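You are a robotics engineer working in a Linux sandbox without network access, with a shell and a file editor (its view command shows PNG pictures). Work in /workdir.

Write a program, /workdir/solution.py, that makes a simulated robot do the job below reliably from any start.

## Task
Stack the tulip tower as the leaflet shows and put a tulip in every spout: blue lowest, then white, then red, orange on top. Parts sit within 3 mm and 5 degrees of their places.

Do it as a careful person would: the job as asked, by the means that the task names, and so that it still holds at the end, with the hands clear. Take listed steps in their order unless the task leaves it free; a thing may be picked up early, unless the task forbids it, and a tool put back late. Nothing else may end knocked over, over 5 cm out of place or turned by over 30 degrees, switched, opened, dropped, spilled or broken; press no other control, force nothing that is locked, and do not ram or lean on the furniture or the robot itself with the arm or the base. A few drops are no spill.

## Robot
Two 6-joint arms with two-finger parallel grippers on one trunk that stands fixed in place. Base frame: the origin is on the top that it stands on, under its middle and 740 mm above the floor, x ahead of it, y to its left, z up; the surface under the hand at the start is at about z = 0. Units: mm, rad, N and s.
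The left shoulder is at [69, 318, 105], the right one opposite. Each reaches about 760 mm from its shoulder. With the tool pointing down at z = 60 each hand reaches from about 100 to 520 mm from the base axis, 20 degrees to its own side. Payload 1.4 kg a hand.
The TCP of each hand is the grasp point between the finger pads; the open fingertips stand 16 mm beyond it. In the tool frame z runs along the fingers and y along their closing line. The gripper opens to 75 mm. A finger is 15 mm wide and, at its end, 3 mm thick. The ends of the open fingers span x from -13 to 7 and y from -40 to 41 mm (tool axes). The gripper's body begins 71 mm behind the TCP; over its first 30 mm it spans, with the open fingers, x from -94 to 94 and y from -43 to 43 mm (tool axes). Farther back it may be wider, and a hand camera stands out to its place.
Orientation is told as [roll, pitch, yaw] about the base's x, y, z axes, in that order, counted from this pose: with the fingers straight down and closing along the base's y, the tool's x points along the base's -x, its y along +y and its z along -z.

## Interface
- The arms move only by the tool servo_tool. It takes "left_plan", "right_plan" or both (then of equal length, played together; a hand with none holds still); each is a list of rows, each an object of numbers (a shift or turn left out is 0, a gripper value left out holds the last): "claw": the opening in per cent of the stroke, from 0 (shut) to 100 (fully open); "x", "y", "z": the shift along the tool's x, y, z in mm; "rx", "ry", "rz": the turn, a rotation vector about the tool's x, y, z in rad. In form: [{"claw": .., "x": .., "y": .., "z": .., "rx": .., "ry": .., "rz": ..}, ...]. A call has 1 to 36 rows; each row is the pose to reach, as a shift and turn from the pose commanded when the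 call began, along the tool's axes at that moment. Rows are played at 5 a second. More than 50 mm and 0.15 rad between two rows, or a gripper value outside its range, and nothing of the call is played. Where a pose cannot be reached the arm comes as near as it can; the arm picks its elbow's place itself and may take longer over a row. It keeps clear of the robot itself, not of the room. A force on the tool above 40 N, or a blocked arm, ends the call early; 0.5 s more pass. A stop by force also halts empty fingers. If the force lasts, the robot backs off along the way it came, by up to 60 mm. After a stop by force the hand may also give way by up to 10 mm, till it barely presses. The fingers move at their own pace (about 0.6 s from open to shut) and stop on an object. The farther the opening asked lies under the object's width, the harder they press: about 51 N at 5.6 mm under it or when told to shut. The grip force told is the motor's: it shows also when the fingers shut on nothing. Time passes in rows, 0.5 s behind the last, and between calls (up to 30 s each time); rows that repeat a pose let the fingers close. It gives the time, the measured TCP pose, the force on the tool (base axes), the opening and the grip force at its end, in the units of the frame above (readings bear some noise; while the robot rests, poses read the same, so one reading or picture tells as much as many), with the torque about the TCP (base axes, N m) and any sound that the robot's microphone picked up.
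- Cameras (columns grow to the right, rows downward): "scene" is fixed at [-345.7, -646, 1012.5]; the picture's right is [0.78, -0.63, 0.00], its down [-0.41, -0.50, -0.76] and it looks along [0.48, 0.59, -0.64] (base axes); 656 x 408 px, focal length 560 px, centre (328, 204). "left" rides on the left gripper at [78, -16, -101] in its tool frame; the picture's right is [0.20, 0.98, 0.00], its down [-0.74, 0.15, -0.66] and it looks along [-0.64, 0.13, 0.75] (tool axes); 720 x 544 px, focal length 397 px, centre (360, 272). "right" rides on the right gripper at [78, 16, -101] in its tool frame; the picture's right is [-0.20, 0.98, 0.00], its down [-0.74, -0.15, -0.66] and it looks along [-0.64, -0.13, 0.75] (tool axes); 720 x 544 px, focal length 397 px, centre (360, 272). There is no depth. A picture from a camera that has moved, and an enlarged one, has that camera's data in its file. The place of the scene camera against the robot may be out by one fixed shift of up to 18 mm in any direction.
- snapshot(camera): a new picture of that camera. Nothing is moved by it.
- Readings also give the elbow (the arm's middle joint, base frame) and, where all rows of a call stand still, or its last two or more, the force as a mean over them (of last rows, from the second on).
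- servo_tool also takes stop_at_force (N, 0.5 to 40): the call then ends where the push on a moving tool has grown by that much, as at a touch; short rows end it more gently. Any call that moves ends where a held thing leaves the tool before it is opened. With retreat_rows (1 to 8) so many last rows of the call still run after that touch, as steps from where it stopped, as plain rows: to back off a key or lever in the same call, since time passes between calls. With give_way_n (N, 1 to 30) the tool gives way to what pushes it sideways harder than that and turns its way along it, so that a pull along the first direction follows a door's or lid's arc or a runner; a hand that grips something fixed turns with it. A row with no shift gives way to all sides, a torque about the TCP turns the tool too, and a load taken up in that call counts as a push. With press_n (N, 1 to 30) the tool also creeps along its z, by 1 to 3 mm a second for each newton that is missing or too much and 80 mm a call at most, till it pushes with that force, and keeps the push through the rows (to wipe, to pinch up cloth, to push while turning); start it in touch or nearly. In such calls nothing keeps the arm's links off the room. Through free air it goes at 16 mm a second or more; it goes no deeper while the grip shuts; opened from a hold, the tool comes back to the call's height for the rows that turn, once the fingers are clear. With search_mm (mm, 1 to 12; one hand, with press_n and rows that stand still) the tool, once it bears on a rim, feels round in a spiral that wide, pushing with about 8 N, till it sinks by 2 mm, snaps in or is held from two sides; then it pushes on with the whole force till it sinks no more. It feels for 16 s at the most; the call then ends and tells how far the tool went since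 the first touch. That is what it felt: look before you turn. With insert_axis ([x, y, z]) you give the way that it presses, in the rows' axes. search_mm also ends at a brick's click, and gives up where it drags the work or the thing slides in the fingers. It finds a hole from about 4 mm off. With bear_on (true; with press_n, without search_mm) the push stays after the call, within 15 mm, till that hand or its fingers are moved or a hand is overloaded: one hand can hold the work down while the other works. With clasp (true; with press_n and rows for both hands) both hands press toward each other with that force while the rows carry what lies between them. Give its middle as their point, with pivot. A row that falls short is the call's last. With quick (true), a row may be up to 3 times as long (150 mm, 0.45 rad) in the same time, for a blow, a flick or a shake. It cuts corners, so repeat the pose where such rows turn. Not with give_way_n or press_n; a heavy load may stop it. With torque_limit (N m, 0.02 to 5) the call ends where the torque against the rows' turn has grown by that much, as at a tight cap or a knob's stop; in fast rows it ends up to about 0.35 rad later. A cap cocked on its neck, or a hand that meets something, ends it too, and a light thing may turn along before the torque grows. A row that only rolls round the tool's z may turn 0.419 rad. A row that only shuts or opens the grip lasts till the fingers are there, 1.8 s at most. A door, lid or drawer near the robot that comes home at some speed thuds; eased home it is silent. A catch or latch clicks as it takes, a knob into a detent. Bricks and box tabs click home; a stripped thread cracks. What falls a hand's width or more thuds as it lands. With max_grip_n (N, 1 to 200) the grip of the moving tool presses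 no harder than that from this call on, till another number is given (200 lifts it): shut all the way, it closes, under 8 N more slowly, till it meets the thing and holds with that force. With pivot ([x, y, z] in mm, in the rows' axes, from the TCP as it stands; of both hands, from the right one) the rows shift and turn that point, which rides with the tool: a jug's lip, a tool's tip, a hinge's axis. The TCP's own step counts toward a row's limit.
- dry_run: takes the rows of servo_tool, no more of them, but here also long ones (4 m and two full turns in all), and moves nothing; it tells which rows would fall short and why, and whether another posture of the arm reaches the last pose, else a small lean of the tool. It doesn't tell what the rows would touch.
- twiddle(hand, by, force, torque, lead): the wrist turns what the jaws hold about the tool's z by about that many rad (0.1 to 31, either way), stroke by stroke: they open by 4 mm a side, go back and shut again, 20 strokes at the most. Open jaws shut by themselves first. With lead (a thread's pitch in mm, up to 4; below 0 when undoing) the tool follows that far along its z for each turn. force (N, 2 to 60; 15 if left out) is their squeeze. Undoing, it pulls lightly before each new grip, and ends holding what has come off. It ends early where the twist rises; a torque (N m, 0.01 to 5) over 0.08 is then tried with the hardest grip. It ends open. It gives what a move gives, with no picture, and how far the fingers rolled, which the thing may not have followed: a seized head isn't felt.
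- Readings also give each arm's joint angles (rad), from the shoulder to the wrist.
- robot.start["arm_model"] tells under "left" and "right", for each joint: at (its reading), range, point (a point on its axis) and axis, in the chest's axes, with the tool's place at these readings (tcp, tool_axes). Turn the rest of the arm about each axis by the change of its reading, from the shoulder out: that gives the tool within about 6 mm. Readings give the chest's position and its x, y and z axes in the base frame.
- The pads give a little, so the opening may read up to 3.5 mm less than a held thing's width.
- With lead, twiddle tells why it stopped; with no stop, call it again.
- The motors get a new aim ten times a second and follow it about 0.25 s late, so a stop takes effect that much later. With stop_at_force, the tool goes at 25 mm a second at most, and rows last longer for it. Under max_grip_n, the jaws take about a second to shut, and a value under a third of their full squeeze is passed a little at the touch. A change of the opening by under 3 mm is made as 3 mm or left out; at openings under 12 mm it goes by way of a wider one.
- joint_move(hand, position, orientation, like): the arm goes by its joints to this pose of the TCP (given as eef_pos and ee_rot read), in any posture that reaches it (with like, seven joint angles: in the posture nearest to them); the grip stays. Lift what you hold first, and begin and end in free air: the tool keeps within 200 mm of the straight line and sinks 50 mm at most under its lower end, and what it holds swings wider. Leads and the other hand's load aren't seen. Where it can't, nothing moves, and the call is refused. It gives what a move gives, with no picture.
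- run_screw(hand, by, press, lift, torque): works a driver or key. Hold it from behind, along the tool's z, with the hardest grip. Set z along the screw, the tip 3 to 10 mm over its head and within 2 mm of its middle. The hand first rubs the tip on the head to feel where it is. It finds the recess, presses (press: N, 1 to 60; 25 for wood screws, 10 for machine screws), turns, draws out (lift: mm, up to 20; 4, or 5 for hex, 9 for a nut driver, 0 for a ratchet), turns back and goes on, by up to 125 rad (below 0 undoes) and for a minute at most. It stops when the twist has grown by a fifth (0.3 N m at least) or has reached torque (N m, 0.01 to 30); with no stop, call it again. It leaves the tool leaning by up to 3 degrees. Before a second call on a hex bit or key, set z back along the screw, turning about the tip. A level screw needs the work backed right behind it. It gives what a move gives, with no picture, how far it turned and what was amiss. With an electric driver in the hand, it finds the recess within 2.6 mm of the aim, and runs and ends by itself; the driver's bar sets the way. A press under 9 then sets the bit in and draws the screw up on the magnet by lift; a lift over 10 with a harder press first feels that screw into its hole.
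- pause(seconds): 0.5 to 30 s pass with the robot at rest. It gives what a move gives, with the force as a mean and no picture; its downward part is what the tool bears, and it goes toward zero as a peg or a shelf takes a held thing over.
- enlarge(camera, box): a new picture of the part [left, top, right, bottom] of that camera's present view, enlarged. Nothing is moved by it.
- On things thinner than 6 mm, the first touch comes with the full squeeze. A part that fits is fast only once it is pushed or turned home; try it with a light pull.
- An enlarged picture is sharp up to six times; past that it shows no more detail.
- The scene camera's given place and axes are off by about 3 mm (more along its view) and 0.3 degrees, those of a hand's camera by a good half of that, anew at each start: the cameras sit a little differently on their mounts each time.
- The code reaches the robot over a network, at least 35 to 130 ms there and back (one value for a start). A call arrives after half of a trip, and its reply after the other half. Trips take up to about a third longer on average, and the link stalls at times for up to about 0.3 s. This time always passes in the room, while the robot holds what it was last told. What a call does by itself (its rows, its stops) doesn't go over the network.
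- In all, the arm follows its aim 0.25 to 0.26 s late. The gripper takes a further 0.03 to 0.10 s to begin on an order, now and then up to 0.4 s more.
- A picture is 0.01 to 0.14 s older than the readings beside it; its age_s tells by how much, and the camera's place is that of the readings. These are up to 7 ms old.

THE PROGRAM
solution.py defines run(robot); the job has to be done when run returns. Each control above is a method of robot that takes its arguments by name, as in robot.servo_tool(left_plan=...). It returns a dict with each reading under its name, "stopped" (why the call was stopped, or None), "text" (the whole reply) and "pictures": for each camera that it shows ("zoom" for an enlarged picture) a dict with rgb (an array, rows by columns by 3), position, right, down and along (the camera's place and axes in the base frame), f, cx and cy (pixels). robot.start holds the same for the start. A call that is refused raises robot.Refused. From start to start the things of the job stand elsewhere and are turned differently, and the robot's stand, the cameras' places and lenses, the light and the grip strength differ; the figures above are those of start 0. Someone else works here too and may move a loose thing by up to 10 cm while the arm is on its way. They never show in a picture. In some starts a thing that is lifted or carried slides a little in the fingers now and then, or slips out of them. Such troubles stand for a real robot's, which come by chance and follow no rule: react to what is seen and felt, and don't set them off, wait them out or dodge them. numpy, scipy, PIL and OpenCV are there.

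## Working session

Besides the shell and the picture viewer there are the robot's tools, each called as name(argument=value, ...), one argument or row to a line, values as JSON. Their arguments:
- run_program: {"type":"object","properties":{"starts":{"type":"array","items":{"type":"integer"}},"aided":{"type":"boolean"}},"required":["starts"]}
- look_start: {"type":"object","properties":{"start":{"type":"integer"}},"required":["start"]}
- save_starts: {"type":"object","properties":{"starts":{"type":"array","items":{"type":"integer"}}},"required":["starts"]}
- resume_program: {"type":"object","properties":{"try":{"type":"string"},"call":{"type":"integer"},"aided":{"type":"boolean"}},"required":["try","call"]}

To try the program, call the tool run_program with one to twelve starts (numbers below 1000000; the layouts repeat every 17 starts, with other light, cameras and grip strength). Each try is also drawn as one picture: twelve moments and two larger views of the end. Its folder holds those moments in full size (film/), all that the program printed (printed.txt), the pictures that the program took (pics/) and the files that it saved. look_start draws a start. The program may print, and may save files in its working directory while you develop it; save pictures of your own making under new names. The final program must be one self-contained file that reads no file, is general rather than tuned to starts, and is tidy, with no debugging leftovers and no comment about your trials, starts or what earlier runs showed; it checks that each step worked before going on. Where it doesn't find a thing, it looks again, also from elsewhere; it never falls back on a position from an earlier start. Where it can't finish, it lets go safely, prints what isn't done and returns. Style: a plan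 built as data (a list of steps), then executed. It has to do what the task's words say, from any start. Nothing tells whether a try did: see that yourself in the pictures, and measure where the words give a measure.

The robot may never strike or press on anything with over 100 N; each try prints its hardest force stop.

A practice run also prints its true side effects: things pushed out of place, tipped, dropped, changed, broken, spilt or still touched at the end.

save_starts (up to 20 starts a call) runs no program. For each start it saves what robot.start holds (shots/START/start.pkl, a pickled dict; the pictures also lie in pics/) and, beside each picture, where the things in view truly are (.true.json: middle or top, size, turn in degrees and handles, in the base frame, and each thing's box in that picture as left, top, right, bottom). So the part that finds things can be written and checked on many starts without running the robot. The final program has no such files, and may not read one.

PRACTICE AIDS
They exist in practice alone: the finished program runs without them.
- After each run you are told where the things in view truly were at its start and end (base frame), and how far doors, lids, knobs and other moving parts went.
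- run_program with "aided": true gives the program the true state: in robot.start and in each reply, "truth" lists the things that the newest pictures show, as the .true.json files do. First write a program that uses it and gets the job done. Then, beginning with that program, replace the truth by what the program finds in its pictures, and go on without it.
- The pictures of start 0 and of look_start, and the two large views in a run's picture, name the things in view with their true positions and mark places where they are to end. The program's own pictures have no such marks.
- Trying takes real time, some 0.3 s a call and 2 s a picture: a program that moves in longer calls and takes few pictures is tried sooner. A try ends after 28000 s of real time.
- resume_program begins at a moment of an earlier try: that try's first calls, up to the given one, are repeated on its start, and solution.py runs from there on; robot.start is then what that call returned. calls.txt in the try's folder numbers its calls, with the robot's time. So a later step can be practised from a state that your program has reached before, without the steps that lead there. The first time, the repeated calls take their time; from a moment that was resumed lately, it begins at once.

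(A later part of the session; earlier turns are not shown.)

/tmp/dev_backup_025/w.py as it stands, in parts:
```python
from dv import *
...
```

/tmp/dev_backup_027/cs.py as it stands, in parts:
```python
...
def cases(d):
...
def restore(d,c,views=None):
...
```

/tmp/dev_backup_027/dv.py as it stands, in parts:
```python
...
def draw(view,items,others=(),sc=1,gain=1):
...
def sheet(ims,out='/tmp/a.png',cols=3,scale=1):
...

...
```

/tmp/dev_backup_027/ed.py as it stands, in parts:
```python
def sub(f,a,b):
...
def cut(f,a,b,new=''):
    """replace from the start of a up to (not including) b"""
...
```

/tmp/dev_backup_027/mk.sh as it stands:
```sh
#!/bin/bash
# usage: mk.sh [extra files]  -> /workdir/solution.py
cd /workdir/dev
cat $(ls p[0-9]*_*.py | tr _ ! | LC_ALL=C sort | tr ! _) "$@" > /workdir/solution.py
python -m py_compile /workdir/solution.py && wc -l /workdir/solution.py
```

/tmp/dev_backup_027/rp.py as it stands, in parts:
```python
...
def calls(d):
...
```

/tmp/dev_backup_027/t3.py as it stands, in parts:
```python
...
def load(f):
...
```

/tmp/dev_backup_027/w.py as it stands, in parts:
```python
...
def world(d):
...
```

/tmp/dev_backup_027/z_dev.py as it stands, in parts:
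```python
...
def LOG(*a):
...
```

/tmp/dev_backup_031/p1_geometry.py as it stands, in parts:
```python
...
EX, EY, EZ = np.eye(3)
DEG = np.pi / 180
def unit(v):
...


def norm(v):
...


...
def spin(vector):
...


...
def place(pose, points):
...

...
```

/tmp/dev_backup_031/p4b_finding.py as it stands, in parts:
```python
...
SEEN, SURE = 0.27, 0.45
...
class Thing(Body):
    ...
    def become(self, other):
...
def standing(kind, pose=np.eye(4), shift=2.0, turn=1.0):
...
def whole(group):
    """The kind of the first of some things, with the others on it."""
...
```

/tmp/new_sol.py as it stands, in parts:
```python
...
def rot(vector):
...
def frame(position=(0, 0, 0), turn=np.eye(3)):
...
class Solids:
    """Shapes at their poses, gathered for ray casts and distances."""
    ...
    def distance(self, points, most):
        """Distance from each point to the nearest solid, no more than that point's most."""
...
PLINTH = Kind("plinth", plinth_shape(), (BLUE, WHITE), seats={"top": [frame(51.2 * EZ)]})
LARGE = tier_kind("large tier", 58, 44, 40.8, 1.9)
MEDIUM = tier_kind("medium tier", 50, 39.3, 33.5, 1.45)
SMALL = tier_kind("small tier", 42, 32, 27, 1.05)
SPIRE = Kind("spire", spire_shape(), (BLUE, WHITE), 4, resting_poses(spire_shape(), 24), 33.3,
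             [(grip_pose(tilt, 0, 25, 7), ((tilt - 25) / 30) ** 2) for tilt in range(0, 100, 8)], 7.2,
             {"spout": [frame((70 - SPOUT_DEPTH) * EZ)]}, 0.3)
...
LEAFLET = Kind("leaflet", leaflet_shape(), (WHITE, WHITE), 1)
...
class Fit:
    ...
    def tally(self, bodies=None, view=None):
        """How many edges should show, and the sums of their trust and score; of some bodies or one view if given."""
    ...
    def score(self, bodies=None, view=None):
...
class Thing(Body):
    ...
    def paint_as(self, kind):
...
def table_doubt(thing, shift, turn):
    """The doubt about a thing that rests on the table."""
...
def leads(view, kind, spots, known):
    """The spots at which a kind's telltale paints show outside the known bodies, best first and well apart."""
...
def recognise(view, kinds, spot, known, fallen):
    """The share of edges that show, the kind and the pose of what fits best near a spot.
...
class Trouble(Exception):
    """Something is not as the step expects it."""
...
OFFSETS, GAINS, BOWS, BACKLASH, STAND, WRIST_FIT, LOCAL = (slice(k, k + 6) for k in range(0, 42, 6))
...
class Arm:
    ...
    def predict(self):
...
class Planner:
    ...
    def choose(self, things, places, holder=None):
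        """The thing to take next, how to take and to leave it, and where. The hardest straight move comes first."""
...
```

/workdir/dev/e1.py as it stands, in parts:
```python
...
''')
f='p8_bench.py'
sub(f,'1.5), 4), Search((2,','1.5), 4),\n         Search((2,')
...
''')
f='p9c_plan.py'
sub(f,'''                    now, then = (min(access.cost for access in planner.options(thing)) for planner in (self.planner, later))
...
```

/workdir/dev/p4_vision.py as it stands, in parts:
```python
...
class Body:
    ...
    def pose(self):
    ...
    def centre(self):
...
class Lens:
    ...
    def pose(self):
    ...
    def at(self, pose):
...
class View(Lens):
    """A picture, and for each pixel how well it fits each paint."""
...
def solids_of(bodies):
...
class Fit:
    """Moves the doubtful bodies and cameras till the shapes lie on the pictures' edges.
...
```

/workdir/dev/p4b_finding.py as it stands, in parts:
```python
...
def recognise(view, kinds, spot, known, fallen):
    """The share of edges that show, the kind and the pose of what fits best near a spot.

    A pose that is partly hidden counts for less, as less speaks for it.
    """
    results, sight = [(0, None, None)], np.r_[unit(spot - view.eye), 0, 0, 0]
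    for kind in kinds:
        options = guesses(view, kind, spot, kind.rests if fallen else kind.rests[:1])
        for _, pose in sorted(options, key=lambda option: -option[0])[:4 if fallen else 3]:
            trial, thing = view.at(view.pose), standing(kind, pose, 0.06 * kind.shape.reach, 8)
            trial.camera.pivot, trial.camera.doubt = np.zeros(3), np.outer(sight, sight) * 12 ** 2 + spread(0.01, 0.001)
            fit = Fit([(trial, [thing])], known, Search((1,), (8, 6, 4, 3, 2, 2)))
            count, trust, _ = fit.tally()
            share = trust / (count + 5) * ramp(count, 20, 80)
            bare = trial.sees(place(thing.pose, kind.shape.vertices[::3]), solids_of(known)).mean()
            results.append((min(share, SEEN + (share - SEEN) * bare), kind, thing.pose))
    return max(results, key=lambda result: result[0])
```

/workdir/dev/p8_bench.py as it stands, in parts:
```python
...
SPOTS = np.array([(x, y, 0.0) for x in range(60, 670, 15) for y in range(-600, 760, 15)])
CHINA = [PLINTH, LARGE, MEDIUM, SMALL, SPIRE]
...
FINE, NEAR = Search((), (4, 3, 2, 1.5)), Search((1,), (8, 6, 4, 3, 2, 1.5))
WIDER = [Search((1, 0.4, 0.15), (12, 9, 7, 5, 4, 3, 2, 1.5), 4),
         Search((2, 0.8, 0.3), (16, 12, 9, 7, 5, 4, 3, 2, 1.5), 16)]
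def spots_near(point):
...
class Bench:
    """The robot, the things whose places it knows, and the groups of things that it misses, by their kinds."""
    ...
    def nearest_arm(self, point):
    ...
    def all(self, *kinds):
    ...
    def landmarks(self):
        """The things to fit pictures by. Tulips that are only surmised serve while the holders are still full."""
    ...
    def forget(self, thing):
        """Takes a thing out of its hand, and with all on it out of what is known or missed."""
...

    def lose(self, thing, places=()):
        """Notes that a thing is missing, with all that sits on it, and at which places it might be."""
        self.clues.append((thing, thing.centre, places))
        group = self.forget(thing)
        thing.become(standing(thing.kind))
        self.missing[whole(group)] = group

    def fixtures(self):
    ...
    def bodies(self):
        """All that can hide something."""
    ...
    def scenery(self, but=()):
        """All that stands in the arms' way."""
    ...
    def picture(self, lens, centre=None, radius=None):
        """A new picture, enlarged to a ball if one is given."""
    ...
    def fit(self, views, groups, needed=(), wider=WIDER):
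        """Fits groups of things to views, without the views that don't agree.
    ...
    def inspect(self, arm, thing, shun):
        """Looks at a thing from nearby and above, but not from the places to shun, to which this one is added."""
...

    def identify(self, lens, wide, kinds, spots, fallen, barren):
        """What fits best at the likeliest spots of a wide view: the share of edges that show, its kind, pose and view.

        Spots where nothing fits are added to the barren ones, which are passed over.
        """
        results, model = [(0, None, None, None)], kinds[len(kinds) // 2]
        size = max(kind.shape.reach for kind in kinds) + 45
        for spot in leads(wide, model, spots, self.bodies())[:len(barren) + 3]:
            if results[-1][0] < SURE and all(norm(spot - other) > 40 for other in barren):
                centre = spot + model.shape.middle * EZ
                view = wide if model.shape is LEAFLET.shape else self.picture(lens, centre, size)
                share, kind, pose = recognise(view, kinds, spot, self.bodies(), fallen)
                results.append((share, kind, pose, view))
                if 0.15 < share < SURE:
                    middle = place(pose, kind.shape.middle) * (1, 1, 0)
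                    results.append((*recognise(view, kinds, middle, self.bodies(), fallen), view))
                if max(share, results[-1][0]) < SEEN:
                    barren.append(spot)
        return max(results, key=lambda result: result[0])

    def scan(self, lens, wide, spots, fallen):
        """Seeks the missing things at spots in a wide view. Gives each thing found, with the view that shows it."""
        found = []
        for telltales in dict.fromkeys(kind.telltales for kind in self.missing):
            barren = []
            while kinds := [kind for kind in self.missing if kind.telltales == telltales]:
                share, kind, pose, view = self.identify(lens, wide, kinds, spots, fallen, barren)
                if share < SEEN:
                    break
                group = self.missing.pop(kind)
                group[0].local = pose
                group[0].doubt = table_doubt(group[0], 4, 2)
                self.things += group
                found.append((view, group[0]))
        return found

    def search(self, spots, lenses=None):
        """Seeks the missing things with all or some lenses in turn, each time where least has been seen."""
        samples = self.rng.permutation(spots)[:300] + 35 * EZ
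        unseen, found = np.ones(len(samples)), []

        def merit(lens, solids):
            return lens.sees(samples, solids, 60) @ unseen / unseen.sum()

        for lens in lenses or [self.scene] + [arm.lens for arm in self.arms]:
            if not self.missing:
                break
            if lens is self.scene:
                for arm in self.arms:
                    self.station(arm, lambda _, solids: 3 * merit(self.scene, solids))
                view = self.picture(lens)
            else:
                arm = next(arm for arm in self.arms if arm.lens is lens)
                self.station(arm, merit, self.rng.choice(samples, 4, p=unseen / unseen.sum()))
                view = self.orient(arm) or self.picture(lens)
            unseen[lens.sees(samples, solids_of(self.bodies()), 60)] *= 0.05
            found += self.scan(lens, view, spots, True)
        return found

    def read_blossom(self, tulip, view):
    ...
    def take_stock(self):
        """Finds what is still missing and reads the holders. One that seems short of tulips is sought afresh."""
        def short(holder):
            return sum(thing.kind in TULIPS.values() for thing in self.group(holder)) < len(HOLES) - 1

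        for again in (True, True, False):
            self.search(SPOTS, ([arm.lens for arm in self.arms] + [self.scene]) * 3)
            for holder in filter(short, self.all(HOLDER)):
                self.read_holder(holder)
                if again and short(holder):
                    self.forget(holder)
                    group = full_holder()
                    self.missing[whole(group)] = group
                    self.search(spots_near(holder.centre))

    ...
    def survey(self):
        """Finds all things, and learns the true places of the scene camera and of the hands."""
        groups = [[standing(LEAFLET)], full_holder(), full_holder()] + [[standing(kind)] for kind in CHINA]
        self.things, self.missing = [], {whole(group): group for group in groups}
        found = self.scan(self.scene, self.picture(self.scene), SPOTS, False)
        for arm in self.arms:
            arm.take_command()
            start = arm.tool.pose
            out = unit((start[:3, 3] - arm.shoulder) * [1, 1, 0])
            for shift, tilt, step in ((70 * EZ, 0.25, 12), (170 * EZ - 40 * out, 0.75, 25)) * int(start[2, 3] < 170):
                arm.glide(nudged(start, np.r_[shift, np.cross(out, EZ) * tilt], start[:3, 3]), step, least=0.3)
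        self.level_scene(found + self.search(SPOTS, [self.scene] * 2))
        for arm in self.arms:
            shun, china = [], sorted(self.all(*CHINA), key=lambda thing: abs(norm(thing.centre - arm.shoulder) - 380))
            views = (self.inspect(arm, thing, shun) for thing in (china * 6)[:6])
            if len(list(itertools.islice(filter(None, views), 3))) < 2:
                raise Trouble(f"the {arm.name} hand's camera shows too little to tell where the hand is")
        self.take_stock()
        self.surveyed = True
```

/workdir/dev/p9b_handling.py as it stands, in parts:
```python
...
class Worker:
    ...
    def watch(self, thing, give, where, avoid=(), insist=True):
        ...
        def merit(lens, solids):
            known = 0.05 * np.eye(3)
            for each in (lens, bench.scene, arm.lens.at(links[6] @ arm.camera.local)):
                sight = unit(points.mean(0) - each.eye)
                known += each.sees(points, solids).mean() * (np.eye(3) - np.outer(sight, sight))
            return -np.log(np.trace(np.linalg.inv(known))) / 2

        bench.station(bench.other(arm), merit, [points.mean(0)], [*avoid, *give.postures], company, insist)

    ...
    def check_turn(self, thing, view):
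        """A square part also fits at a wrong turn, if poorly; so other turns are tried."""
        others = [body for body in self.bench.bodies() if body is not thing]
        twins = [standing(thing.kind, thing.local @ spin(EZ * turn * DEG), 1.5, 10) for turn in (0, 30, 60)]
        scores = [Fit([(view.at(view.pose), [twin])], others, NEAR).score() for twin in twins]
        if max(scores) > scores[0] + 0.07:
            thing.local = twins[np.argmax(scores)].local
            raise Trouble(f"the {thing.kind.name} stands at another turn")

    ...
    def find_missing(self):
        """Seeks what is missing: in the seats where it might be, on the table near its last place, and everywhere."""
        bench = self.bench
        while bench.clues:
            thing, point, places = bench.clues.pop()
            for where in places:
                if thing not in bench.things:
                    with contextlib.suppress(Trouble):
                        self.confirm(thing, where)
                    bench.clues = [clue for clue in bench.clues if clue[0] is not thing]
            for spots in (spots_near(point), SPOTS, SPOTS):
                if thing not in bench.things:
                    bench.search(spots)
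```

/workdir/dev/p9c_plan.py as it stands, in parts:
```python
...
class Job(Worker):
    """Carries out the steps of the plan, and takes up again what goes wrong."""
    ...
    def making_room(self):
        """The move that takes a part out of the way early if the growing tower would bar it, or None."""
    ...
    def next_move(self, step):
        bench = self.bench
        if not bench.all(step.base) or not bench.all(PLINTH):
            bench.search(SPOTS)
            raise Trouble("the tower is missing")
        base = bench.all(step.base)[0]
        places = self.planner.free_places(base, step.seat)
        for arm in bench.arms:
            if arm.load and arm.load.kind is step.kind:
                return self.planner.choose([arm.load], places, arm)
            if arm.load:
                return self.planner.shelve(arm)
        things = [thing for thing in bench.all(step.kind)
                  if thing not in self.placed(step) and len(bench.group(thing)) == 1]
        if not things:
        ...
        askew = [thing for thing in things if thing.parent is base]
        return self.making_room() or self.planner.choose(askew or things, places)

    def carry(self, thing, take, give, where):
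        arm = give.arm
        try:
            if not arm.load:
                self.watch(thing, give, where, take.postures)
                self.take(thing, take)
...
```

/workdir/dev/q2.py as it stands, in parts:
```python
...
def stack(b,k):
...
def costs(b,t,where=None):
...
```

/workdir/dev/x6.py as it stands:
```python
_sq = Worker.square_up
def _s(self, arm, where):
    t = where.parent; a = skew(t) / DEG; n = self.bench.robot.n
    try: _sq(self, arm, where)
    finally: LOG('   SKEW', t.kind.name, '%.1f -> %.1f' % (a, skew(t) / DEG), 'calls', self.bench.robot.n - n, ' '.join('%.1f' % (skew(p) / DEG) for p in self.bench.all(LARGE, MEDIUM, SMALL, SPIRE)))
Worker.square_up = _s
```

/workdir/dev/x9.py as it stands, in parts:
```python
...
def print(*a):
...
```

```bash
cd /workdir/dev; grep -n "def tally" -A48 p4_vision.py; cat > q5.py <<'EOF'
from w import *
import sys
ims=[]
for d in '036_start297 025_start104 029_start236 030_start245 032_start257 036_start291'.split():
    class R: start=pickle.load(open('../runs/'+d+'/calls.pkl','rb'))
    b=Bench(R);v=View('scene',R.start['pictures']['scene'],b.scene.camera)
    print(d,[s[:2].tolist() for s in leads(v,LEAFLET,SPOTS,b.bodies())])
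    res=[]
    for y in range(-60,661,60):
        s,k,p=recognise(v,[LEAFLET],np.array((610,y,0.)),b.bodies(),False)
        if k and s>.2: res.append((s,p));print('  ',y,'%.2f'%s,p[:2,3].round(),round(np.degrees(np.arctan2(p[1,0],p[0,0]))))
    ims.append(draw(v,[(LEAFLET.shape,max(res,key=lambda r:r[0])[1])],[(x.shape,x.pose) for x in b.bodies()]))
sheet(ims,cols=2)
EOF
python q5.py
```

```text
340:    def tally(self, bodies=None, view=None):
341-        """How many edges should show, and the sums of their trust and score; of some bodies or one view if given."""
342-        return sum((row for (seer, body), row in self.found.items()
343-                    if view in (None, seer) and (bodies is None or body in bodies)), np.zeros(3))
344-
345-    def score(self, bodies=None, view=None):
346-        count, _, score = self.tally(bodies, view)
347-        return score / (count + 8)
348-
349-    def shows(self, bodies=None, view=None):
350-        """Whether bodies show plainly in a view, or in any."""
351-        return any(self.score(bodies, each) > PLAIN for each in ([view] if view else self.views))
352-
353-    def denies(self, bodies=None, view=None):
354-        """Whether bodies should show and don't."""
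355-        return self.tally(bodies, view)[0] > 45 and not self.shows(bodies, view)
356-
357-    def dissent(self, view):
358-        """The share of a view's edges that belong to bodies which it denies."""
359-        denied = [body for body in self.bodies if self.denies([body], view)]
360-        return self.tally(denied, view)[0] / (self.tally(view=view)[0] + 1)
036_start297 [[660.0, 405.0], [660.0, 615.0], [480.0, 510.0], [660.0, -300.0], [660.0, 195.0], [660.0, -90.0], [480.0, 300.0], [660.0, -510.0]]
   60 0.20 [536. 156.] 0
   120 0.21 [536. 157.] 0
   180 0.44 [537. 354.] 0
   240 0.44 [538. 357.] 1
   300 0.45 [538. 356.] 1
   360 0.45 [538. 355.] 1
   420 0.32 [539. 456.] 0
   480 0.32 [539. 451.] 0
   540 0.31 [539. 454.] 0
   600 0.32 [539. 453.] 0
   660 0.27 [541. 459.] -1
025_start104 [[660.0, 420.0], [480.0, 525.0], [660.0, 210.0], [480.0, 315.0], [660.0, -405.0], [660.0, 630.0], [300.0, 420.0], [315.0, -420.0]]
   -60 0.24 [ 749. -155.] -1
   0 0.23 [ 748. -109.] 0
   60 0.23 [ 750. -117.] -1
   120 0.32 [531. 228.] -1
   180 0.41 [534. 334.] -1
   240 0.37 [528. 351.] -2
   300 0.41 [533. 333.] -1
   360 0.35 [531. 376.] -1
   420 0.30 [535. 402.] -1
   480 0.32 [531. 379.] -1
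   540 0.30 [536. 419.] -1
   600 0.30 [536. 422.] -1
   660 0.30 [537. 465.] -1
029_start236 [[660.0, 210.0], [660.0, -540.0], [450.0, -600.0], [240.0, -600.0], [540.0, 45.0], [660.0, -330.0], [60.0, 750.0], [660.0, 420.0]]
   -60 0.29 [580. 125.] 0
   0 0.30 [581. 210.] 0
   60 0.32 [581. 204.] 0
   120 0.30 [580. 226.] 0
   180 0.30 [580. 230.] 0
   240 0.30 [580. 230.] 0
   300 0.32 [579. 203.] 0
   360 0.30 [581. 231.] 0
   420 0.35 [581. 281.] 0
   480 0.35 [582. 282.] 0
   540 0.28 [582. 423.] 0
   600 0.29 [386. 540.] 4
   660 0.29 [386. 539.] 4
030_start245 [[660.0, 405.0], [450.0, 450.0], [240.0, 480.0], [600.0, 600.0], [660.0, -375.0], [510.0, 255.0], [300.0, 285.0], [75.0, 360.0]]
   0 0.21 [448.   1.] 2
   60 0.67 [414. 313.] 9
   120 0.68 [414. 313.] 9
   180 0.68 [413. 313.] 9
   240 0.68 [411. 314.] 9
   300 0.68 [412. 313.] 9
   360 0.68 [413. 312.] 9
   420 0.37 [394. 390.] 11
   480 0.37 [393. 391.] 11
   540 0.30 [374. 500.] 10
   600 0.27 [372. 538.] 9
032_start257 [[660.0, 405.0], [495.0, 525.0], [660.0, 195.0], [480.0, 300.0], [660.0, -435.0], [495.0, -315.0], [315.0, 420.0], [525.0, -600.0]]
   -60 0.24 [ 759. -225.] -1
   0 0.23 [ 754. -210.] -3
   120 0.40 [535. 325.] -1
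   180 0.39 [535. 324.] -1
   240 0.39 [535. 324.] -1
   300 0.39 [536. 322.] -1
   360 0.43 [535. 322.] -1
   420 0.35 [536. 359.] 0
   480 0.31 [536. 411.] 0
   540 0.31 [537. 415.] 0
   600 0.31 [536. 441.] 0
   660 0.28 [527. 547.] 2
036_start291 [[660.0, 225.0], [660.0, -510.0], [660.0, 435.0], [660.0, 15.0], [660.0, 750.0], [135.0, -165.0], [450.0, -465.0], [660.0, -300.0]]
   -60 0.28 [749. -12.] 0
   0 0.23 [530. 126.] 1
   60 0.38 [529. 300.] -1
   120 0.38 [529. 300.] -1
   180 0.41 [529. 300.] 1
   240 0.41 [529. 301.] 1
   300 0.41 [529. 301.] 1
   360 0.41 [528. 301.] 1
   420 0.42 [529. 302.] 1
   480 0.29 [528. 359.] 0
   540 0.20 [746. 670.] -1
   600 0.23 [748. 730.] 1
   660 0.25 [748. 761.] 1
```

View /tmp/a.png

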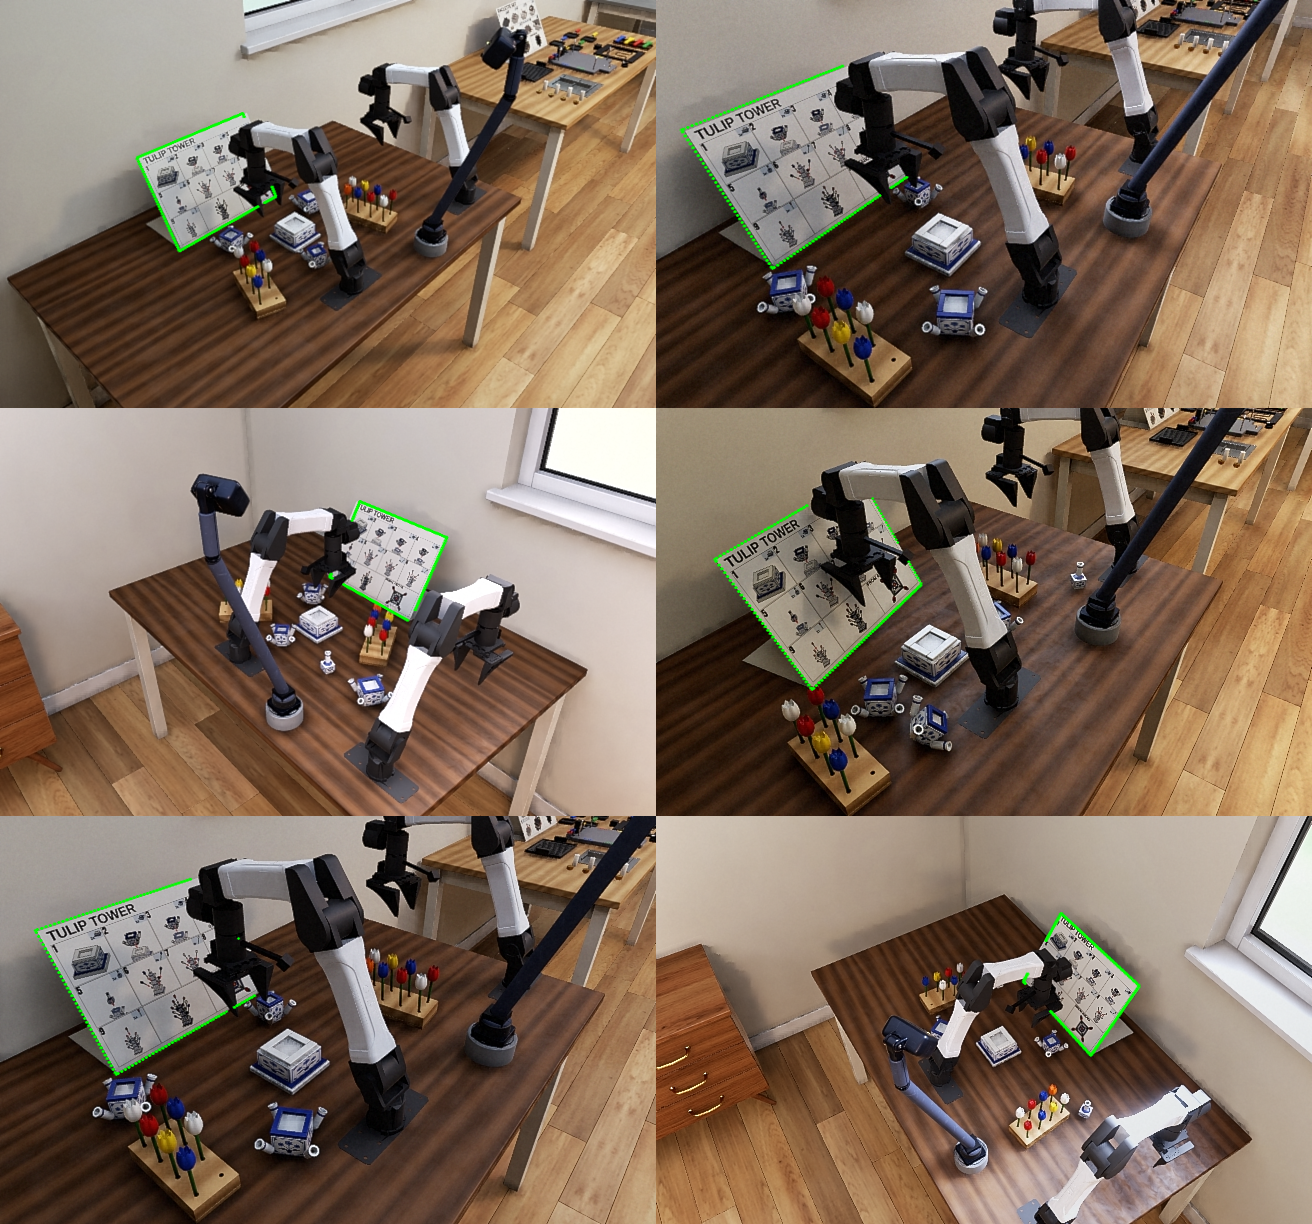

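```bash
cd /workdir/dev; ls -d ../runs/*/cases.pkl | wc -l; ls ../runs/*/cases.pkl | tail -30 | cut -d/ -f3 | tr '\n' ' '; grep -n "^PLAIN\|PLAIN =\|PLAIN," p*.py; cat > q6.py <<'EOF'
from cs import *
import sys
T=[LARGE,MEDIUM,SMALL]
for d in sys.argv[1:]:
  n=0
  for c in cases(d):
    if c['stack'][1]!='orient' or c['k']>6: 
        if c['k']>6: break
        continue
    views=None
    b,views,groups,needed=restore(d,c,views)
    f=b.fit(views,[b.landmarks()],(),WIDER*2)
    if not f: continue
    state={t:(t.local.copy(),t.doubt.copy()) for t in b.things};arms=[(a.errors.copy(),a.doubt.copy()) for a in b.arms]
    for t in b.all(*T):
        if f.tally([t])[0]<120: continue
        k0=t.kind;out=[]
        for k in T:
            for u,(l,D) in state.items(): u.local,u.doubt=l.copy(),D.copy()
            for a,(e,D) in zip(b.arms,arms): a.errors,a.doubt=e.copy(),D.copy();a.predict()
            t.paint_as(k);t.doubt=table_doubt(t,4,2)
            g=b.fit(views,[b.landmarks()],[t])
            out.append('%s%.2f'%('*' if k is k0 else ' ',g.score([t])) if g else ('*' if k is k0 else ' ')+' no ')
        t.paint_as(k0)
        print(d[-12:],c['k'],k0.name[:5],int(f.tally([t])[0]),out,flush=True)
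EOF
timeout 280 python q6.py $(ls -d ../runs/*/cases.pkl | tail -12 | head -6 | xargs -n1 dirname) > /tmp/q6a.txt 2>&1 & timeout 280 python q6.py $(ls -d ../runs/*/cases.pkl | tail -6 | xargs -n1 dirname) > /tmp/q6b.txt 2>&1; wait; cat /tmp/q6a.txt /tmp/q6b.txt | head -70
```

```text
27
020_start1 020_start22 020_start6 020_start8 021_start0 021_start2 021_start27 021_start3 021_start7 021_start9 022_start0 022_start27 022_start28 022_start38 022_start47 022_start67 023_start12 023_start14 023_start15 023_start18 023_start24 023_start39 025_start103 025_start14 026_start202 027_start219 027_start220 p4_vision.py:5:PLAIN = 0.42
```

```bash
cd /workdir/dev; python - <<'EOF'
from cs import *
for c in cases('../runs/027_start219'):
    if c['k']>40: break
    print(c['k'],c['stack'][:5],c['ok'],[v[0] for v in c['views']],c['needed'])
EOF
```

```text
0 ['orient', 'inspect', '<genexpr>', 'survey', '_dev_survey'] True ['left'] []
1 ['orient', 'inspect', '<genexpr>', 'survey', '_dev_survey'] True ['left'] []
2 ['orient', 'inspect', '<genexpr>', 'survey', '_dev_survey'] True ['left'] []
3 ['orient', 'inspect', '<genexpr>', 'survey', '_dev_survey'] True ['right'] []
4 ['orient', 'inspect', '<genexpr>', 'survey', '_dev_survey'] True ['right'] []
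5 ['orient', 'inspect', '<genexpr>', 'survey', '_dev_survey'] True ['right'] []
6 ['orient', 'inspect', 'read_holder', '_r', 'survey'] True ['left'] []
7 ['read_holder', '_r', 'survey', '_dev_survey', 'persist'] True ['left', 'scene'] [1]
8 ['orient', 'inspect', 'read_holder', '_r', 'survey'] True ['left'] []
9 ['read_holder', '_r', 'survey', '_dev_survey', 'persist'] True ['left', 'scene'] [1]
10 ['orient', 'inspect', 'read_holder', '_r', 'survey'] True ['left'] []
11 ['read_holder', '_r', 'survey', '_dev_survey', 'persist'] True ['left', 'scene'] [1]
12 ['orient', 'inspect', 'read_holder', '_r', 'survey'] True ['left'] []
13 ['read_holder', '_r', 'survey', '_dev_survey', 'persist'] True ['left', 'scene'] [2]
14 ['orient', 'inspect', 'read_holder', '_r', 'survey'] True ['left'] []
15 ['read_holder', '_r', 'survey', '_dev_survey', 'persist'] True ['left', 'scene'] [2]
16 ['orient', 'inspect', 'read_holder', '_r', 'survey'] True ['left'] []
17 ['read_holder', '_r', 'survey', '_dev_survey', 'persist'] True ['left', 'scene'] [2]
18 ['orient', 'inspect', 'read_holder', '_r', 'survey'] True ['left'] []
19 ['read_holder', '_r', 'survey', '_dev_survey', 'persist'] True ['left', 'scene'] [2]
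20 ['orient', 'inspect', 'read_holder', '_r', 'survey'] True ['left'] []
21 ['read_holder', '_r', 'survey', '_dev_survey', 'persist'] True ['left', 'scene'] [2]
22 ['look', 'sight', 'take', 'carry', '_k'] True ['left'] [5]
23 ['look', 'sight', 'take', 'carry', '_k'] True ['left'] [5]
24 ['look', 'sight', 'take', 'carry', '_k'] True ['left'] [5]
25 ['look', 'measure', '_m', 'give', 'carry'] True ['left', 'right', 'scene'] [5, 6]
26 ['look', 'measure', '_m', 'line_up', 'insert'] True ['left', 'right', 'scene'] [5, 6]
27 ['look', 'measure', '_m', 'line_up', 'insert'] True ['left', 'right', 'scene'] [5, 6]
28 ['look', 'measure', '_m', 'insert', 'give'] True ['left', 'right', 'scene'] [5, 6]
29 ['look', 'confirm', '_c', 'give', 'carry'] True ['left', 'right', 'scene'] [0]
30 ['look', 'sight', 'take', 'carry', '_k'] True ['left'] [4]
31 ['look', 'sight', 'take', 'carry', '_k'] True ['left'] [4]
32 ['look', 'sight', 'take', 'carry', '_k'] True ['left'] [4]
33 ['look', 'measure', '_m', 'give', 'carry'] True ['left', 'right', 'scene'] [4, 0]
34 ['look', 'measure', '_m', 'line_up', 'insert'] True ['left', 'right', 'scene'] [4, 0]
35 ['look', 'measure', '_m', 'insert', 'give'] True ['left', 'right', 'scene'] [4, 0]
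36 ['look', 'confirm', '_c', 'give', 'carry'] True ['left', 'right', 'scene'] [0]
37 ['look', 'sight', 'take', 'carry', '_k'] True ['left'] [5]
38 ['look', 'sight', 'take', 'carry', '_k'] False ['left'] [5]
39 ['look', 'sight', 'take', 'carry', '_k'] True ['left'] [22]
40 ['look', 'sight', 'take', 'carry', '_k'] True ['left'] [22]
```

```bash
cd /workdir/dev; sed -i "s/c\['stack'\]\[1\]!='orient'/c['stack'][0]!='orient'/" q6.py; timeout 150 python q6.py $(ls -d ../runs/*/cases.pkl | tail -10 | head -5 | xargs -n1 dirname) > /tmp/q6a.txt 2>&1 & timeout 150 python q6.py $(ls -d ../runs/*/cases.pkl | tail -5 | xargs -n1 dirname) > /tmp/q6b.txt 2>&1; wait; cat /tmp/q6a.txt /tmp/q6b.txt | head -80
```

```text
/023_start14 3 mediu 255 [' 0.51', '*0.64', ' 0.44']
```

```bash
cd /workdir/dev; cat > q6.py <<'EOF'
from cs import *
import sys
T=[LARGE,MEDIUM,SMALL]
for d in sys.argv[1:]:
  for c in cases(d):
    if c['k']>6: break
    if 'orient' not in c['stack'][:2]: continue
    b,views,groups,needed=restore(d,c)
    f=b.fit(views,[b.landmarks()],(),WIDER*2)
    if not f: print(d[-12:],c['k'],'no fit');continue
    for t in b.all(*T,SPIRE,PLINTH):
        if f.tally([t])[0]<70: continue
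        others=[x for x in b.bodies() if x is not t];v=views[0]
        out=[]
        for k in CHINA:
            s,_,p=recognise(v,[k],t.pose[:3,3]*(1,1,0),others,False);out.append(('*' if k is t.kind else ' ')+'%.2f'%s)
        print(d[-12:],c['k'],t.kind.name[:5],int(f.tally([t])[0]),'fit %.2f'%f.score([t]),' '.join(out),flush=True)
EOF
timeout 150 python q6.py $(ls -d ../runs/*/cases.pkl | tail -10 | head -5 | xargs -n1 dirname) > /tmp/q6a.txt 2>&1 & timeout 150 python q6.py $(ls -d ../runs/*/cases.pkl | tail -5 | xargs -n1 dirname) > /tmp/q6b.txt 2>&1; wait; cat /tmp/q6a.txt /tmp/q6b.txt | head -80; sed -n 235,339p p4_vision.py
```

```text
/023_start14 0 spire 84 fit 0.56  0.09  0.06  0.06  0.08 *0.48
/023_start14 1 large 80 fit 0.67  0.08 *0.58  0.46  0.27  0.09
/023_start14 1 mediu 72 fit 0.52  0.12  0.19 *0.33  0.31  0.21
/023_start14 2 large 80 fit 0.68  0.13 *0.59  0.47  0.27  0.09
/023_start14 2 mediu 72 fit 0.52  0.12  0.20 *0.34  0.31  0.21
/023_start14 3 plint 115 fit 0.73 *0.34  0.27  0.23  0.20  0.11
/023_start14 3 mediu 255 fit 0.63  0.06  0.19 *0.47  0.37  0.18
/023_start14 4 no fit
/023_start14 5 spire 96 fit 0.57  0.08  0.08  0.06  0.09 *0.53
/023_start14 6 no fit
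/023_start15 0 mediu 110 fit 0.73  0.09  0.29 *0.67  0.36  0.23
/023_start15 1 large 97 fit 0.79  0.21 *0.73  0.60  0.31  0.19
025_start103 2 small 71 fit 0.69  0.12  0.24  0.24 *0.60  0.27
025_start103 2 spire 72 fit 0.61  0.07  0.07  0.09  0.09 *0.52
025_start103 3 plint 122 fit 0.74 *0.68  0.28  0.16  0.14  0.22
025_start103 3 spire 172 fit 0.64  0.12  0.09  0.10  0.09 *0.52
025_start103 5 spire 108 fit 0.78  0.11  0.09  0.06  0.10 *0.74
/025_start14 0 spire 81 fit 0.57  0.09  0.05  0.07  0.07 *0.48
    """Values without most of their weighted mean: blur and light make all outlines swell or shrink together."""
    total = weights.sum() + 1e-9
    return values - (1 - (1 + SWELL ** 2 * total) ** -0.5) * np.multiply.outer(weights > 0, weights @ values / total)


def solids_of(bodies):
    return Solids((body.shape, body.pose) for body in bodies)


@dataclass
class Search:
    """Coarse steps that range over shares of the doubt, then fine ones within so many pixels.

    Slack is how many times its play is added to the doubt of a free-standing body.
    """
    scopes: tuple
    blurs: tuple
    slack: float = 0.0


class Fit:
    """Moves the doubtful bodies and cameras till the shapes lie on the pictures' edges.

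    Sightings are pairs of a view and bodies that are sought in it together, as far off as the doubt allows.
    Others are bodies that may hide them.
    """

    def __init__(self, sightings, others, search):
        self.sightings, self.views = sightings, list(dict.fromkeys(view for view, _ in sightings))
        sought = [body for _, bodies in sightings for body in bodies]
        free = dict.fromkeys(link for body in sought + [view.camera for view in self.views] for link in body.chain())
        self.slots = {body: slice(6 * k, 6 * k + 6) for k, body in enumerate(free)}
        self.bodies, self.rng = dict.fromkeys(sought + list(others)), np.random.default_rng(0)
        self.before, self.found = self.state(), {}
        self.run(search)

    def state(self):
        return {body: (body.local, body.doubt) for body in self.slots}

    def restore(self, state):
        for body, (local, doubt) in state.items():
            body.local, body.doubt = local, doubt

    def run(self, search):
        self.doubt = linalg.block_diag(*[doubt + search.slack * body.play * (body.parent is None)
                                         for body, (_, doubt) in self.before.items()])
        known, self.found = np.linalg.inv(self.doubt), {}
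        for scope, blur in [(scope, 0) for scope in search.scopes] + [(0, blur) for blur in search.blurs]:
            normal, solids = known.copy(), solids_of(self.bodies)
            pull = known @ np.ravel([offset(body.local, self.before[body][0], body.anchor) for body in self.slots])
            for view, bodies in self.sightings:
                for rows, gaps, weights in self.measure(view, bodies, solids, scope, blur):
                    normal += rows.T @ (rows * weights[:, None])
                    pull += rows.T @ (weights * gaps)
            doubt = np.linalg.inv(normal)
            for body, slot in self.slots.items():
                body.local, body.doubt = nudged(body.local, doubt[slot] @ pull, body.anchor), doubt[slot, slot]

    def improve(self, search, afresh=()):
        """Searches on, for some bodies afresh, and goes back to the present poses unless that is clearly better."""
        state, found, score = self.state(), self.found, self.score()
        self.restore({body: self.before[body] for body in afresh})
        self.run(search)
        if self.score() < score + 0.015:
            self.restore(state)
            self.found = found

    def measure(self, view, bodies, solids, scope, blur):
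        """Rows of the least squares problem; without blur, from a search for all the bodies at once."""
        near = [body for body in bodies
                if view.shows(view.project(body.centre), -body.shape.reach * view.scale(body.centre))]
        most = min(1200 // (len(near) + 2), 360) // (1 if blur else 2)
        groups = {body: Edges(view, body.shape, body.pose, solids, most) for body in near}
        groups = {body: edges for body, edges in groups.items() if len(edges.points)}
        self.found.update({(view, body): np.zeros(3) for body in bodies})
        shifts = self.seek(view, groups, scope) if groups and scope else {}
        for body, edges in groups.items():
            gaps, trust, score = match(view, edges, blur) if blur else (edges.normals @ shifts[body], 1.0, 1.0)
            expected = edges.weights * view.shows(edges.pixels)
            self.found[view, body] = np.array([np.sum(expected * value) for value in (1, trust, score)])
            rows = (edges.pull(view)[:, None] @ self.relative(body, view.camera, edges.points))[:, 0]
            weights = expected * trust / (2 + (0.5 * edges.scale) ** 2 + ((blur or 8) - 1.5) ** 2)
            yield *(unswollen(values, weights * edges.sided) for values in (rows, gaps)), weights

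    def seek(self, view, groups, scope):
        """The shift in the picture of each body's edges, from among those that the doubt allows."""
        steps = self.rng.multivariate_normal(0 * self.doubt[0], self.doubt, 120, check_valid="ignore")
        steps *= np.linspace(0, 1, len(steps))[:, None] ** 0.3 * scope * 1.3
        middles = {body: edges.points.mean(0)[None] for body, edges in groups.items()}
        moves = np.array([view.project(middle + steps @ self.relative(body, view.camera, middle)[0].T)
                          - view.project(middle) for body, middle in middles.items()])
        sizes = [edges.weights.sum() for edges in groups.values()]
        common, scale = np.average(moves, 0, sizes), np.average([edges.scale for edges in groups.values()], 0, sizes)
        reach = min(4 * scope * scale + 3 * common.std(0).max(), 100 * scale)
        return dict(zip(groups, best_shifts(view, groups.values(), reach, moves - common)[0]))

    def relative(self, body, other, points):
        """The shift of points of one body against another, for steps of all that is fitted."""
        rows = np.zeros((len(points), 3, 6 * len(self.slots)))
        for owner, sign in ((body, 1), (other, -1)):
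            for link in owner.chain():
                if link in self.slots:
                    rows[..., self.slots[link]] += sign * link.lever(points)
        return rows
```

```bash
cd /workdir/dev; mkdir -p /tmp/bak34 && cp p*_*.py /tmp/bak34/; cat > /tmp/e.py <<'EOF'
from ed import *
f='p8_bench.py'
sub(f,'''    def lose(self, thing, places=()):
        """Notes that a thing is missing, with all that sits on it, and at which places it might be."""
        self.clues.append((thing, thing.centre, places))
        group = self.forget(thing)
        thing.become(standing(thing.kind))
        self.missing[whole(group)] = group
''','''    def miss(self, thing):
        """Notes that a thing is missing, with all that sits on it."""
        group = self.forget(thing)
        thing.become(standing(thing.kind))
        self.missing[whole(group)] = group

    def lose(self, thing, places=()):
        """The same for a thing that was here, with a clue to where it might be."""
        self.clues.append((thing, thing.centre, places))
        self.miss(thing)
''')
cut(f,'    def identify(self','    def scan(self','''    def rival(self, thing, view, twins):
        """The one of some twins that fits a view clearly better in a standing thing's stead, or None."""
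        twins = [standing(thing.kind, thing.local, 1.5, 10)] + twins
        others = [body for body in self.bodies() if body is not thing]
        scores = [Fit([(view.at(view.pose), [twin])], others, NEAR).score() for twin in twins]
        return twins[np.argmax(scores)] if max(scores) > scores[0] + 0.07 else None

    def vet(self, things):
        """Looks closely at the free parts among some things. One that doesn't show, or as another part, is missing."""
        for part in [thing for thing in things if thing.kind in CHINA and not thing.parent]:
            arm, shun = self.nearest_arm(part.centre), []
            views = (self.inspect(arm, part, shun) for _ in range(2))
            view = next((view for view in views if view and self.fit([view], [self.landmarks()], [part])), None)
            twins = [standing(kind, part.local, 3, 3) for kind in CHINA if kind is not part.kind]
            if not view or self.rival(part, view, twins):
                self.miss(part)

    def identify(self, lens, wide, kinds, spots, fallen, barren):
        """What fits best at the likeliest spots of a wide view: the share of edges that show, its kind, pose and view.

        A fair fit is tried anew from its middle, and the leaflet from all along its width. Spots where nothing fits
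        are added to the barren ones, which are passed over.
        """
        best, model = (0, None, None, None), kinds[len(kinds) // 2]
        size, leaflet = max(kind.shape.reach for kind in kinds) + 45, model.shape is LEAFLET.shape
        for spot in leads(wide, model, spots, self.bodies())[:len(barren) + 3]:
            if best[0] < SURE and all(norm(spot - other) > 40 for other in barren):
                view = wide if leaflet else self.picture(lens, spot + model.shape.middle * EZ, size)
                results = [recognise(view, kinds, spot, self.bodies(), fallen)]
                share, kind, pose = results[0]
                if 0.15 < share < SURE:
                    middles = place(pose, kind.shape.middle + np.outer(range(-240, 241, 80) if leaflet else 0, EY))
                    results += [recognise(view, kinds, middle * (1, 1, 0), self.bodies(), fallen) for middle in middles]
                if all(result[0] < SEEN for result in results):
                    barren.append(spot)
                best = max([best] + [(*result, view) for result in results], key=lambda result: result[0])
        return best

''')
sub(f,'''    def search(self, spots, lenses=None):
        """Seeks the missing things with all or some lenses in turn, each time where least has been seen."""
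''','''    def search(self, spots, lenses=None, wary=True):
        """Seeks the missing things with all or some lenses in turn, each time where least has been seen.

        If it is wary, it vets what it finds.
        """
''')
sub(f,'''            found += self.scan(lens, view, spots, True)
        return found
''','''            finds = self.scan(lens, view, spots, True)
            self.vet([thing for _, thing in finds if wary])
            found += finds
        return found
''')
sub(f,'''        for again in (True, True, False):
            self.search(SPOTS, ([arm.lens for arm in self.arms] + [self.scene]) * 3)
''','''        self.vet(self.things)
        for again in (True, True, False):
            self.search(SPOTS, ([arm.lens for arm in self.arms] + [self.scene]) * 3, wary=again)
''')
sub(f,'''"""Finds what is still missing and reads the holders. One that seems short of tulips is sought afresh."""''',
 '''"""Vets the parts, finds what is missing and reads the holders; one that seems short is sought afresh."""''')
sub(f,'self.search(SPOTS, [self.scene] * 2))','self.search(SPOTS, [self.scene] * 2, wary=False))')
f='p4b_finding.py'
sub(f,'''    A pose that is partly hidden counts for less, as less speaks for it.
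''','''    A pose that is partly hidden counts for less, as less speaks for it, and one inside a known body not at all.
''')
sub(f,'''    results, sight = [(0, None, None)], np.r_[unit(spot - view.eye), 0, 0, 0]
''','''    results, sight, solids = [(0, None, None)], np.r_[unit(spot - view.eye), 0, 0, 0], solids_of(known)
''')
sub(f,'''solids_of(known)).mean()
            results.append((min(share, SEEN + (share - SEEN) * bare), kind, thing.pose))
''','''solids).mean()
            if solids.distance(thing.centre[None], np.ones(1))[0] > 0:
                results.append((min(share, SEEN + (share - SEEN) * bare), kind, thing.pose))
''')
f='p9b_handling.py'
cut(f,'        others = [body for body in self.bench.bodies() if body is not thing]','            raise Trouble(f"the {thing.kind.name} stands','''        twins = [standing(thing.kind, thing.local @ spin(EZ * turn * DEG), 1.5, 10) for turn in (30, 60)]
        if twin := self.bench.rival(thing, view, twins):
            thing.local = twin.local
''')
sub(f,'''            for spots in (spots_near(point), SPOTS, SPOTS):
                if thing not in bench.things:
                    bench.search(spots)
''','''            for spots, wary in ((spots_near(point), True), (SPOTS, True), (SPOTS, False)):
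                if thing not in bench.things:
                    bench.search(spots, wary=wary)
''')
f='p9c_plan.py'
sub(f,'''        return self.making_room() or self.planner.choose(askew or things, places)
''','''        try:
            return self.making_room() or self.planner.choose(askew or things, places)
        except Trouble:
            bench.vet(bench.things)
            bench.search(SPOTS)
            raise
''')
EOF
PYTHONPATH=. python /tmp/e.py; awk 'length>120{print FILENAME": "FNR}' p*_*.py; grep -n "class Body" -A42 p4_vision.py p1_geometry.py | head -70
cat > q7.py <<'EOF'
from cs import *
import sys
T=[LARGE,MEDIUM,SMALL]
for d in sys.argv[1:]:
  for c in cases(d):
    if c['k']>24: break
    if 'orient' not in c['stack'][:2]: continue
    b,views,groups,needed=restore(d,c);b.surveyed=False
    f=b.fit(views,[b.landmarks()],(),WIDER*2)
    if not f: continue
    state={t:(t.local.copy(),t.doubt.copy()) for t in b.things};arms=[(a.errors.copy(),a.doubt.copy()) for a in b.arms]
    for t in b.all(*CHINA):
        if f.tally([t])[0]<45: continue
        k0=t.kind;out=[]
        for k in (T if k0 in T else [k0]):
            for u,(l,D) in state.items(): u.local,u.doubt=l.copy(),D.copy()
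            for a,(e,D) in zip(b.arms,arms): a.errors,a.doubt=e.copy(),D.copy();a.predict()
            t.paint_as(k);t.doubt=table_doubt(t,4,2)
            g=b.fit(views,[b.landmarks()],[t])
            r=g and b.rival(t,views[0],[standing(x,t.local,3,3) for x in CHINA if x is not k])
            out.append(('*' if k is k0 else ' ')+('%.2f %s'%(g.score([t]),r.kind.name[:3] if r else 'OK ') if g else ' no     '))
        t.paint_as(k0)
        print(d[-12:],c['k'],k0.name[:5],int(f.tally([t])[0]),' | '.join(out),flush=True)
EOF
L=$(ls -d ../runs/*/cases.pkl | xargs -n1 dirname | tac); timeout 170 python q7.py $(echo "$L" | awk 'NR%2') > /tmp/q6a.txt 2>&1 & timeout 170 python q7.py $(echo "$L" | awk 'NR%2==0') > /tmp/q6b.txt 2>&1; wait; cat /tmp/q6a.txt /tmp/q6b.txt | head -110
```

```text
p4_vision.py:26:class Body:
p4_vision.py-27-    """A pose on a parent. Its doubt is a covariance of steps about the pivot, in the parent's axes.
p4_vision.py-28-
p4_vision.py-29-    Its play is the doubt about what may change unseen.
p4_vision.py-30-    """
p4_vision.py-31-    local: np.ndarray
p4_vision.py-32-    doubt: np.ndarray = None
p4_vision.py-33-    shape: Shape = None
p4_vision.py-34-    pivot: np.ndarray = None
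p4_vision.py-35-    parent: object = None
p4_vision.py-36-    play: np.ndarray = 0
p4_vision.py-37-
p4_vision.py-38-    @property
p4_vision.py-39-    def pose(self):
p4_vision.py-40-        return self.local if self.parent is None else self.parent.pose @ self.local
p4_vision.py-41-
p4_vision.py-42-    @property
p4_vision.py-43-    def anchor(self):
p4_vision.py-44-        return place(self.local, self.shape.middle if self.pivot is None else self.pivot)
p4_vision.py-45-
p4_vision.py-46-    @property
p4_vision.py-47-    def centre(self):
p4_vision.py-48-        return place(self.pose, self.shape.middle)
p4_vision.py-49-
p4_vision.py-50-    def chain(self):
p4_vision.py-51-        """Itself and its parents, as far as they are in doubt."""
p4_vision.py-52-        return ([] if self.doubt is None else [self]) + (self.parent.chain() if self.parent else [])
p4_vision.py-53-
p4_vision.py-54-    def lever(self, points):
p4_vision.py-55-        """The shift of each point for a step of this body."""
p4_vision.py-56-        base = np.eye(4) if self.parent is None else self.parent.pose
p4_vision.py-57-        arms = place(inv(base), points) - self.anchor
p4_vision.py-58-        turns = np.cross(np.eye(3), arms[:, None]).transpose(0, 2, 1)
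p4_vision.py-59-        return base[:3, :3] @ np.concatenate([np.broadcast_to(np.eye(3), turns.shape), turns], 2)
p4_vision.py-60-
p4_vision.py-61-
p4_vision.py-62-def camera_pose(picture):
p4_vision.py-63-    axes = np.array([picture[name] for name in ("right", "down", "along")], float).T
p4_vision.py-64-    return frame(picture["position"], rot(rotvec(axes)))
p4_vision.py-65-
p4_vision.py-66-
p4_vision.py-67-class Lens:
p4_vision.py-68-    """How a camera's picture maps the room."""
027_start220 0 mediu 76   no      | *0.75 OK  |   no     
027_start220 0 small 83   no      |  0.43 sma | *0.76 OK 
027_start220 1 large 80 *0.69 OK  |   no      |   no     
027_start220 1 plint 59 *0.63 OK 
027_start220 1 spire 66 *0.73 OK 
027_start220 2 mediu 60   no      | *0.69 OK  |  0.45 med
027_start220 2 plint 50 *0.70 OK 
027_start220 2 spire 61 *0.52 OK 
027_start219 0 mediu 64   no      | *0.68 OK  |   no     
027_start219 0 plint 53 *0.52 OK 
027_start219 1 large 69 *0.59 OK  |   no      |   no     
027_start219 1 spire 71 *0.54 OK 
027_start219 2 plint 54 *0.63 OK 
027_start219 3 large 56 *0.69 OK  |   no      |   no     
027_start219 3 spire 46 *0.72 OK 
027_start219 4 small 48   no      |  0.42 sma | *0.74 OK 
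```

```bash
cd /workdir/dev; cat > x9.py <<'EOF'


class Enough(BaseException): pass
_run9, _stock9, _miss9, _rival9, _inspect9 = run, Bench.take_stock, Bench.miss, Bench.rival, Bench.inspect
def _tell(b, tag): LOG(tag, 't=%.0f' % b.robot.t, [(t.kind.name[:5], *np.round(t.pose[:2, 3] - np.mean([a.errors[STAND][:2] for a in b.arms], 0)).astype(int).tolist(), float(round(t.pose[2, 2], 1))) for t in b.things if t.parent is None], list(k.name for k in b.missing))
def _k9(self, thing, *a):
    _tell(self.bench, 'THINGS'); raise Enough
def _s9(self):
    _tell(self, 'BEFORE')
    mode = int(abs(self.robot.start['pictures']['scene']['rgb'].astype(int).sum())) % 4
    def swap(a, b):
        if self.all(a) and self.all(b):
            x, y = self.all(a)[0], self.all(b)[0]; x.paint_as(b); y.paint_as(a); LOG('INJECT swap', a.name, b.name)
    if mode == 1: swap(LARGE, MEDIUM)
    if mode == 2: swap(SMALL, MEDIUM)
    if mode == 3 and self.all(SPIRE): self.all(SPIRE)[0].local = frame((520, -330, 0)); LOG('INJECT spire')
    _stock9(self)
def _m9(self, thing): LOG('MISS', thing.kind.name, thing.centre); _miss9(self, thing)
def _r9(self, thing, view, twins):
    r = _rival9(self, thing, view, twins); LOG('RIVAL', thing.kind.name, r and r.kind.name); return r
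def _i9(self, arm, thing, shun):
    if thing.kind in CHINA: LOG('INSPECT', thing.kind.name)
    return _inspect9(self, arm, thing, shun)
Job.carry, Bench.take_stock, Bench.miss, Bench.rival, Bench.inspect = _k9, _s9, _m9, _r9, _i9
DRAW = False
def run(robot):
    try: _run9(robot)
    except Enough: pass
EOF
./mk.sh z_dev.py x5.py x6.py x9.py
cat > q8.py <<'EOF'
from q2 import *
import pickle
W='033_start272 033_start273 033_start274 033_start275 030_start242 033_start277 033_start278 033_start262 033_start263 032_start264 032_start265 032_start266 032_start267 033_start268 032_start269 032_start270 033_start271'.split()
rng=np.random.default_rng(1);out=[]
for d in W:
  for k in range(4):
    b=world('../runs/'+d);par=stack(b,k);t=b.all(CHINA[k+1])[0];p0=t.local.copy();n=0;bad=[]
    S=Solids(b.scenery([t]))
    for _ in range(200):
        r=rng.uniform(30,100);a=rng.uniform(0,2*np.pi)
        t.local=frame(p0[:3,3]*(1,1,0)+(r*np.cos(a),r*np.sin(a),0),rot(EZ*rng.uniform(0,7)))
        V=place(t.local,t.shape.vertices)
        if S.distance(V,np.full(len(V),30.)).min()<8: continue
        n+=1;c=costs(b,t).min()
        out.append((d,k,t.local.copy(),c,S.distance(V,np.full(len(V),60.)).min()))
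        if c==np.inf: bad.append((*t.local[:2,3].round().astype(int).tolist(),round(out[-1][-1])))
        if n==14: break
    print(d,k,p0[:2,3].round(),n,bad,flush=True)
pickle.dump(out,open('/tmp/q8.pkl','wb'))
EOF
OMP_NUM_THREADS=1 OPENBLAS_NUM_THREADS=1 nohup nice -n 19 python q8.py > /tmp/q8.txt 2>&1 &
```

```text
2485 /workdir/solution.py
```

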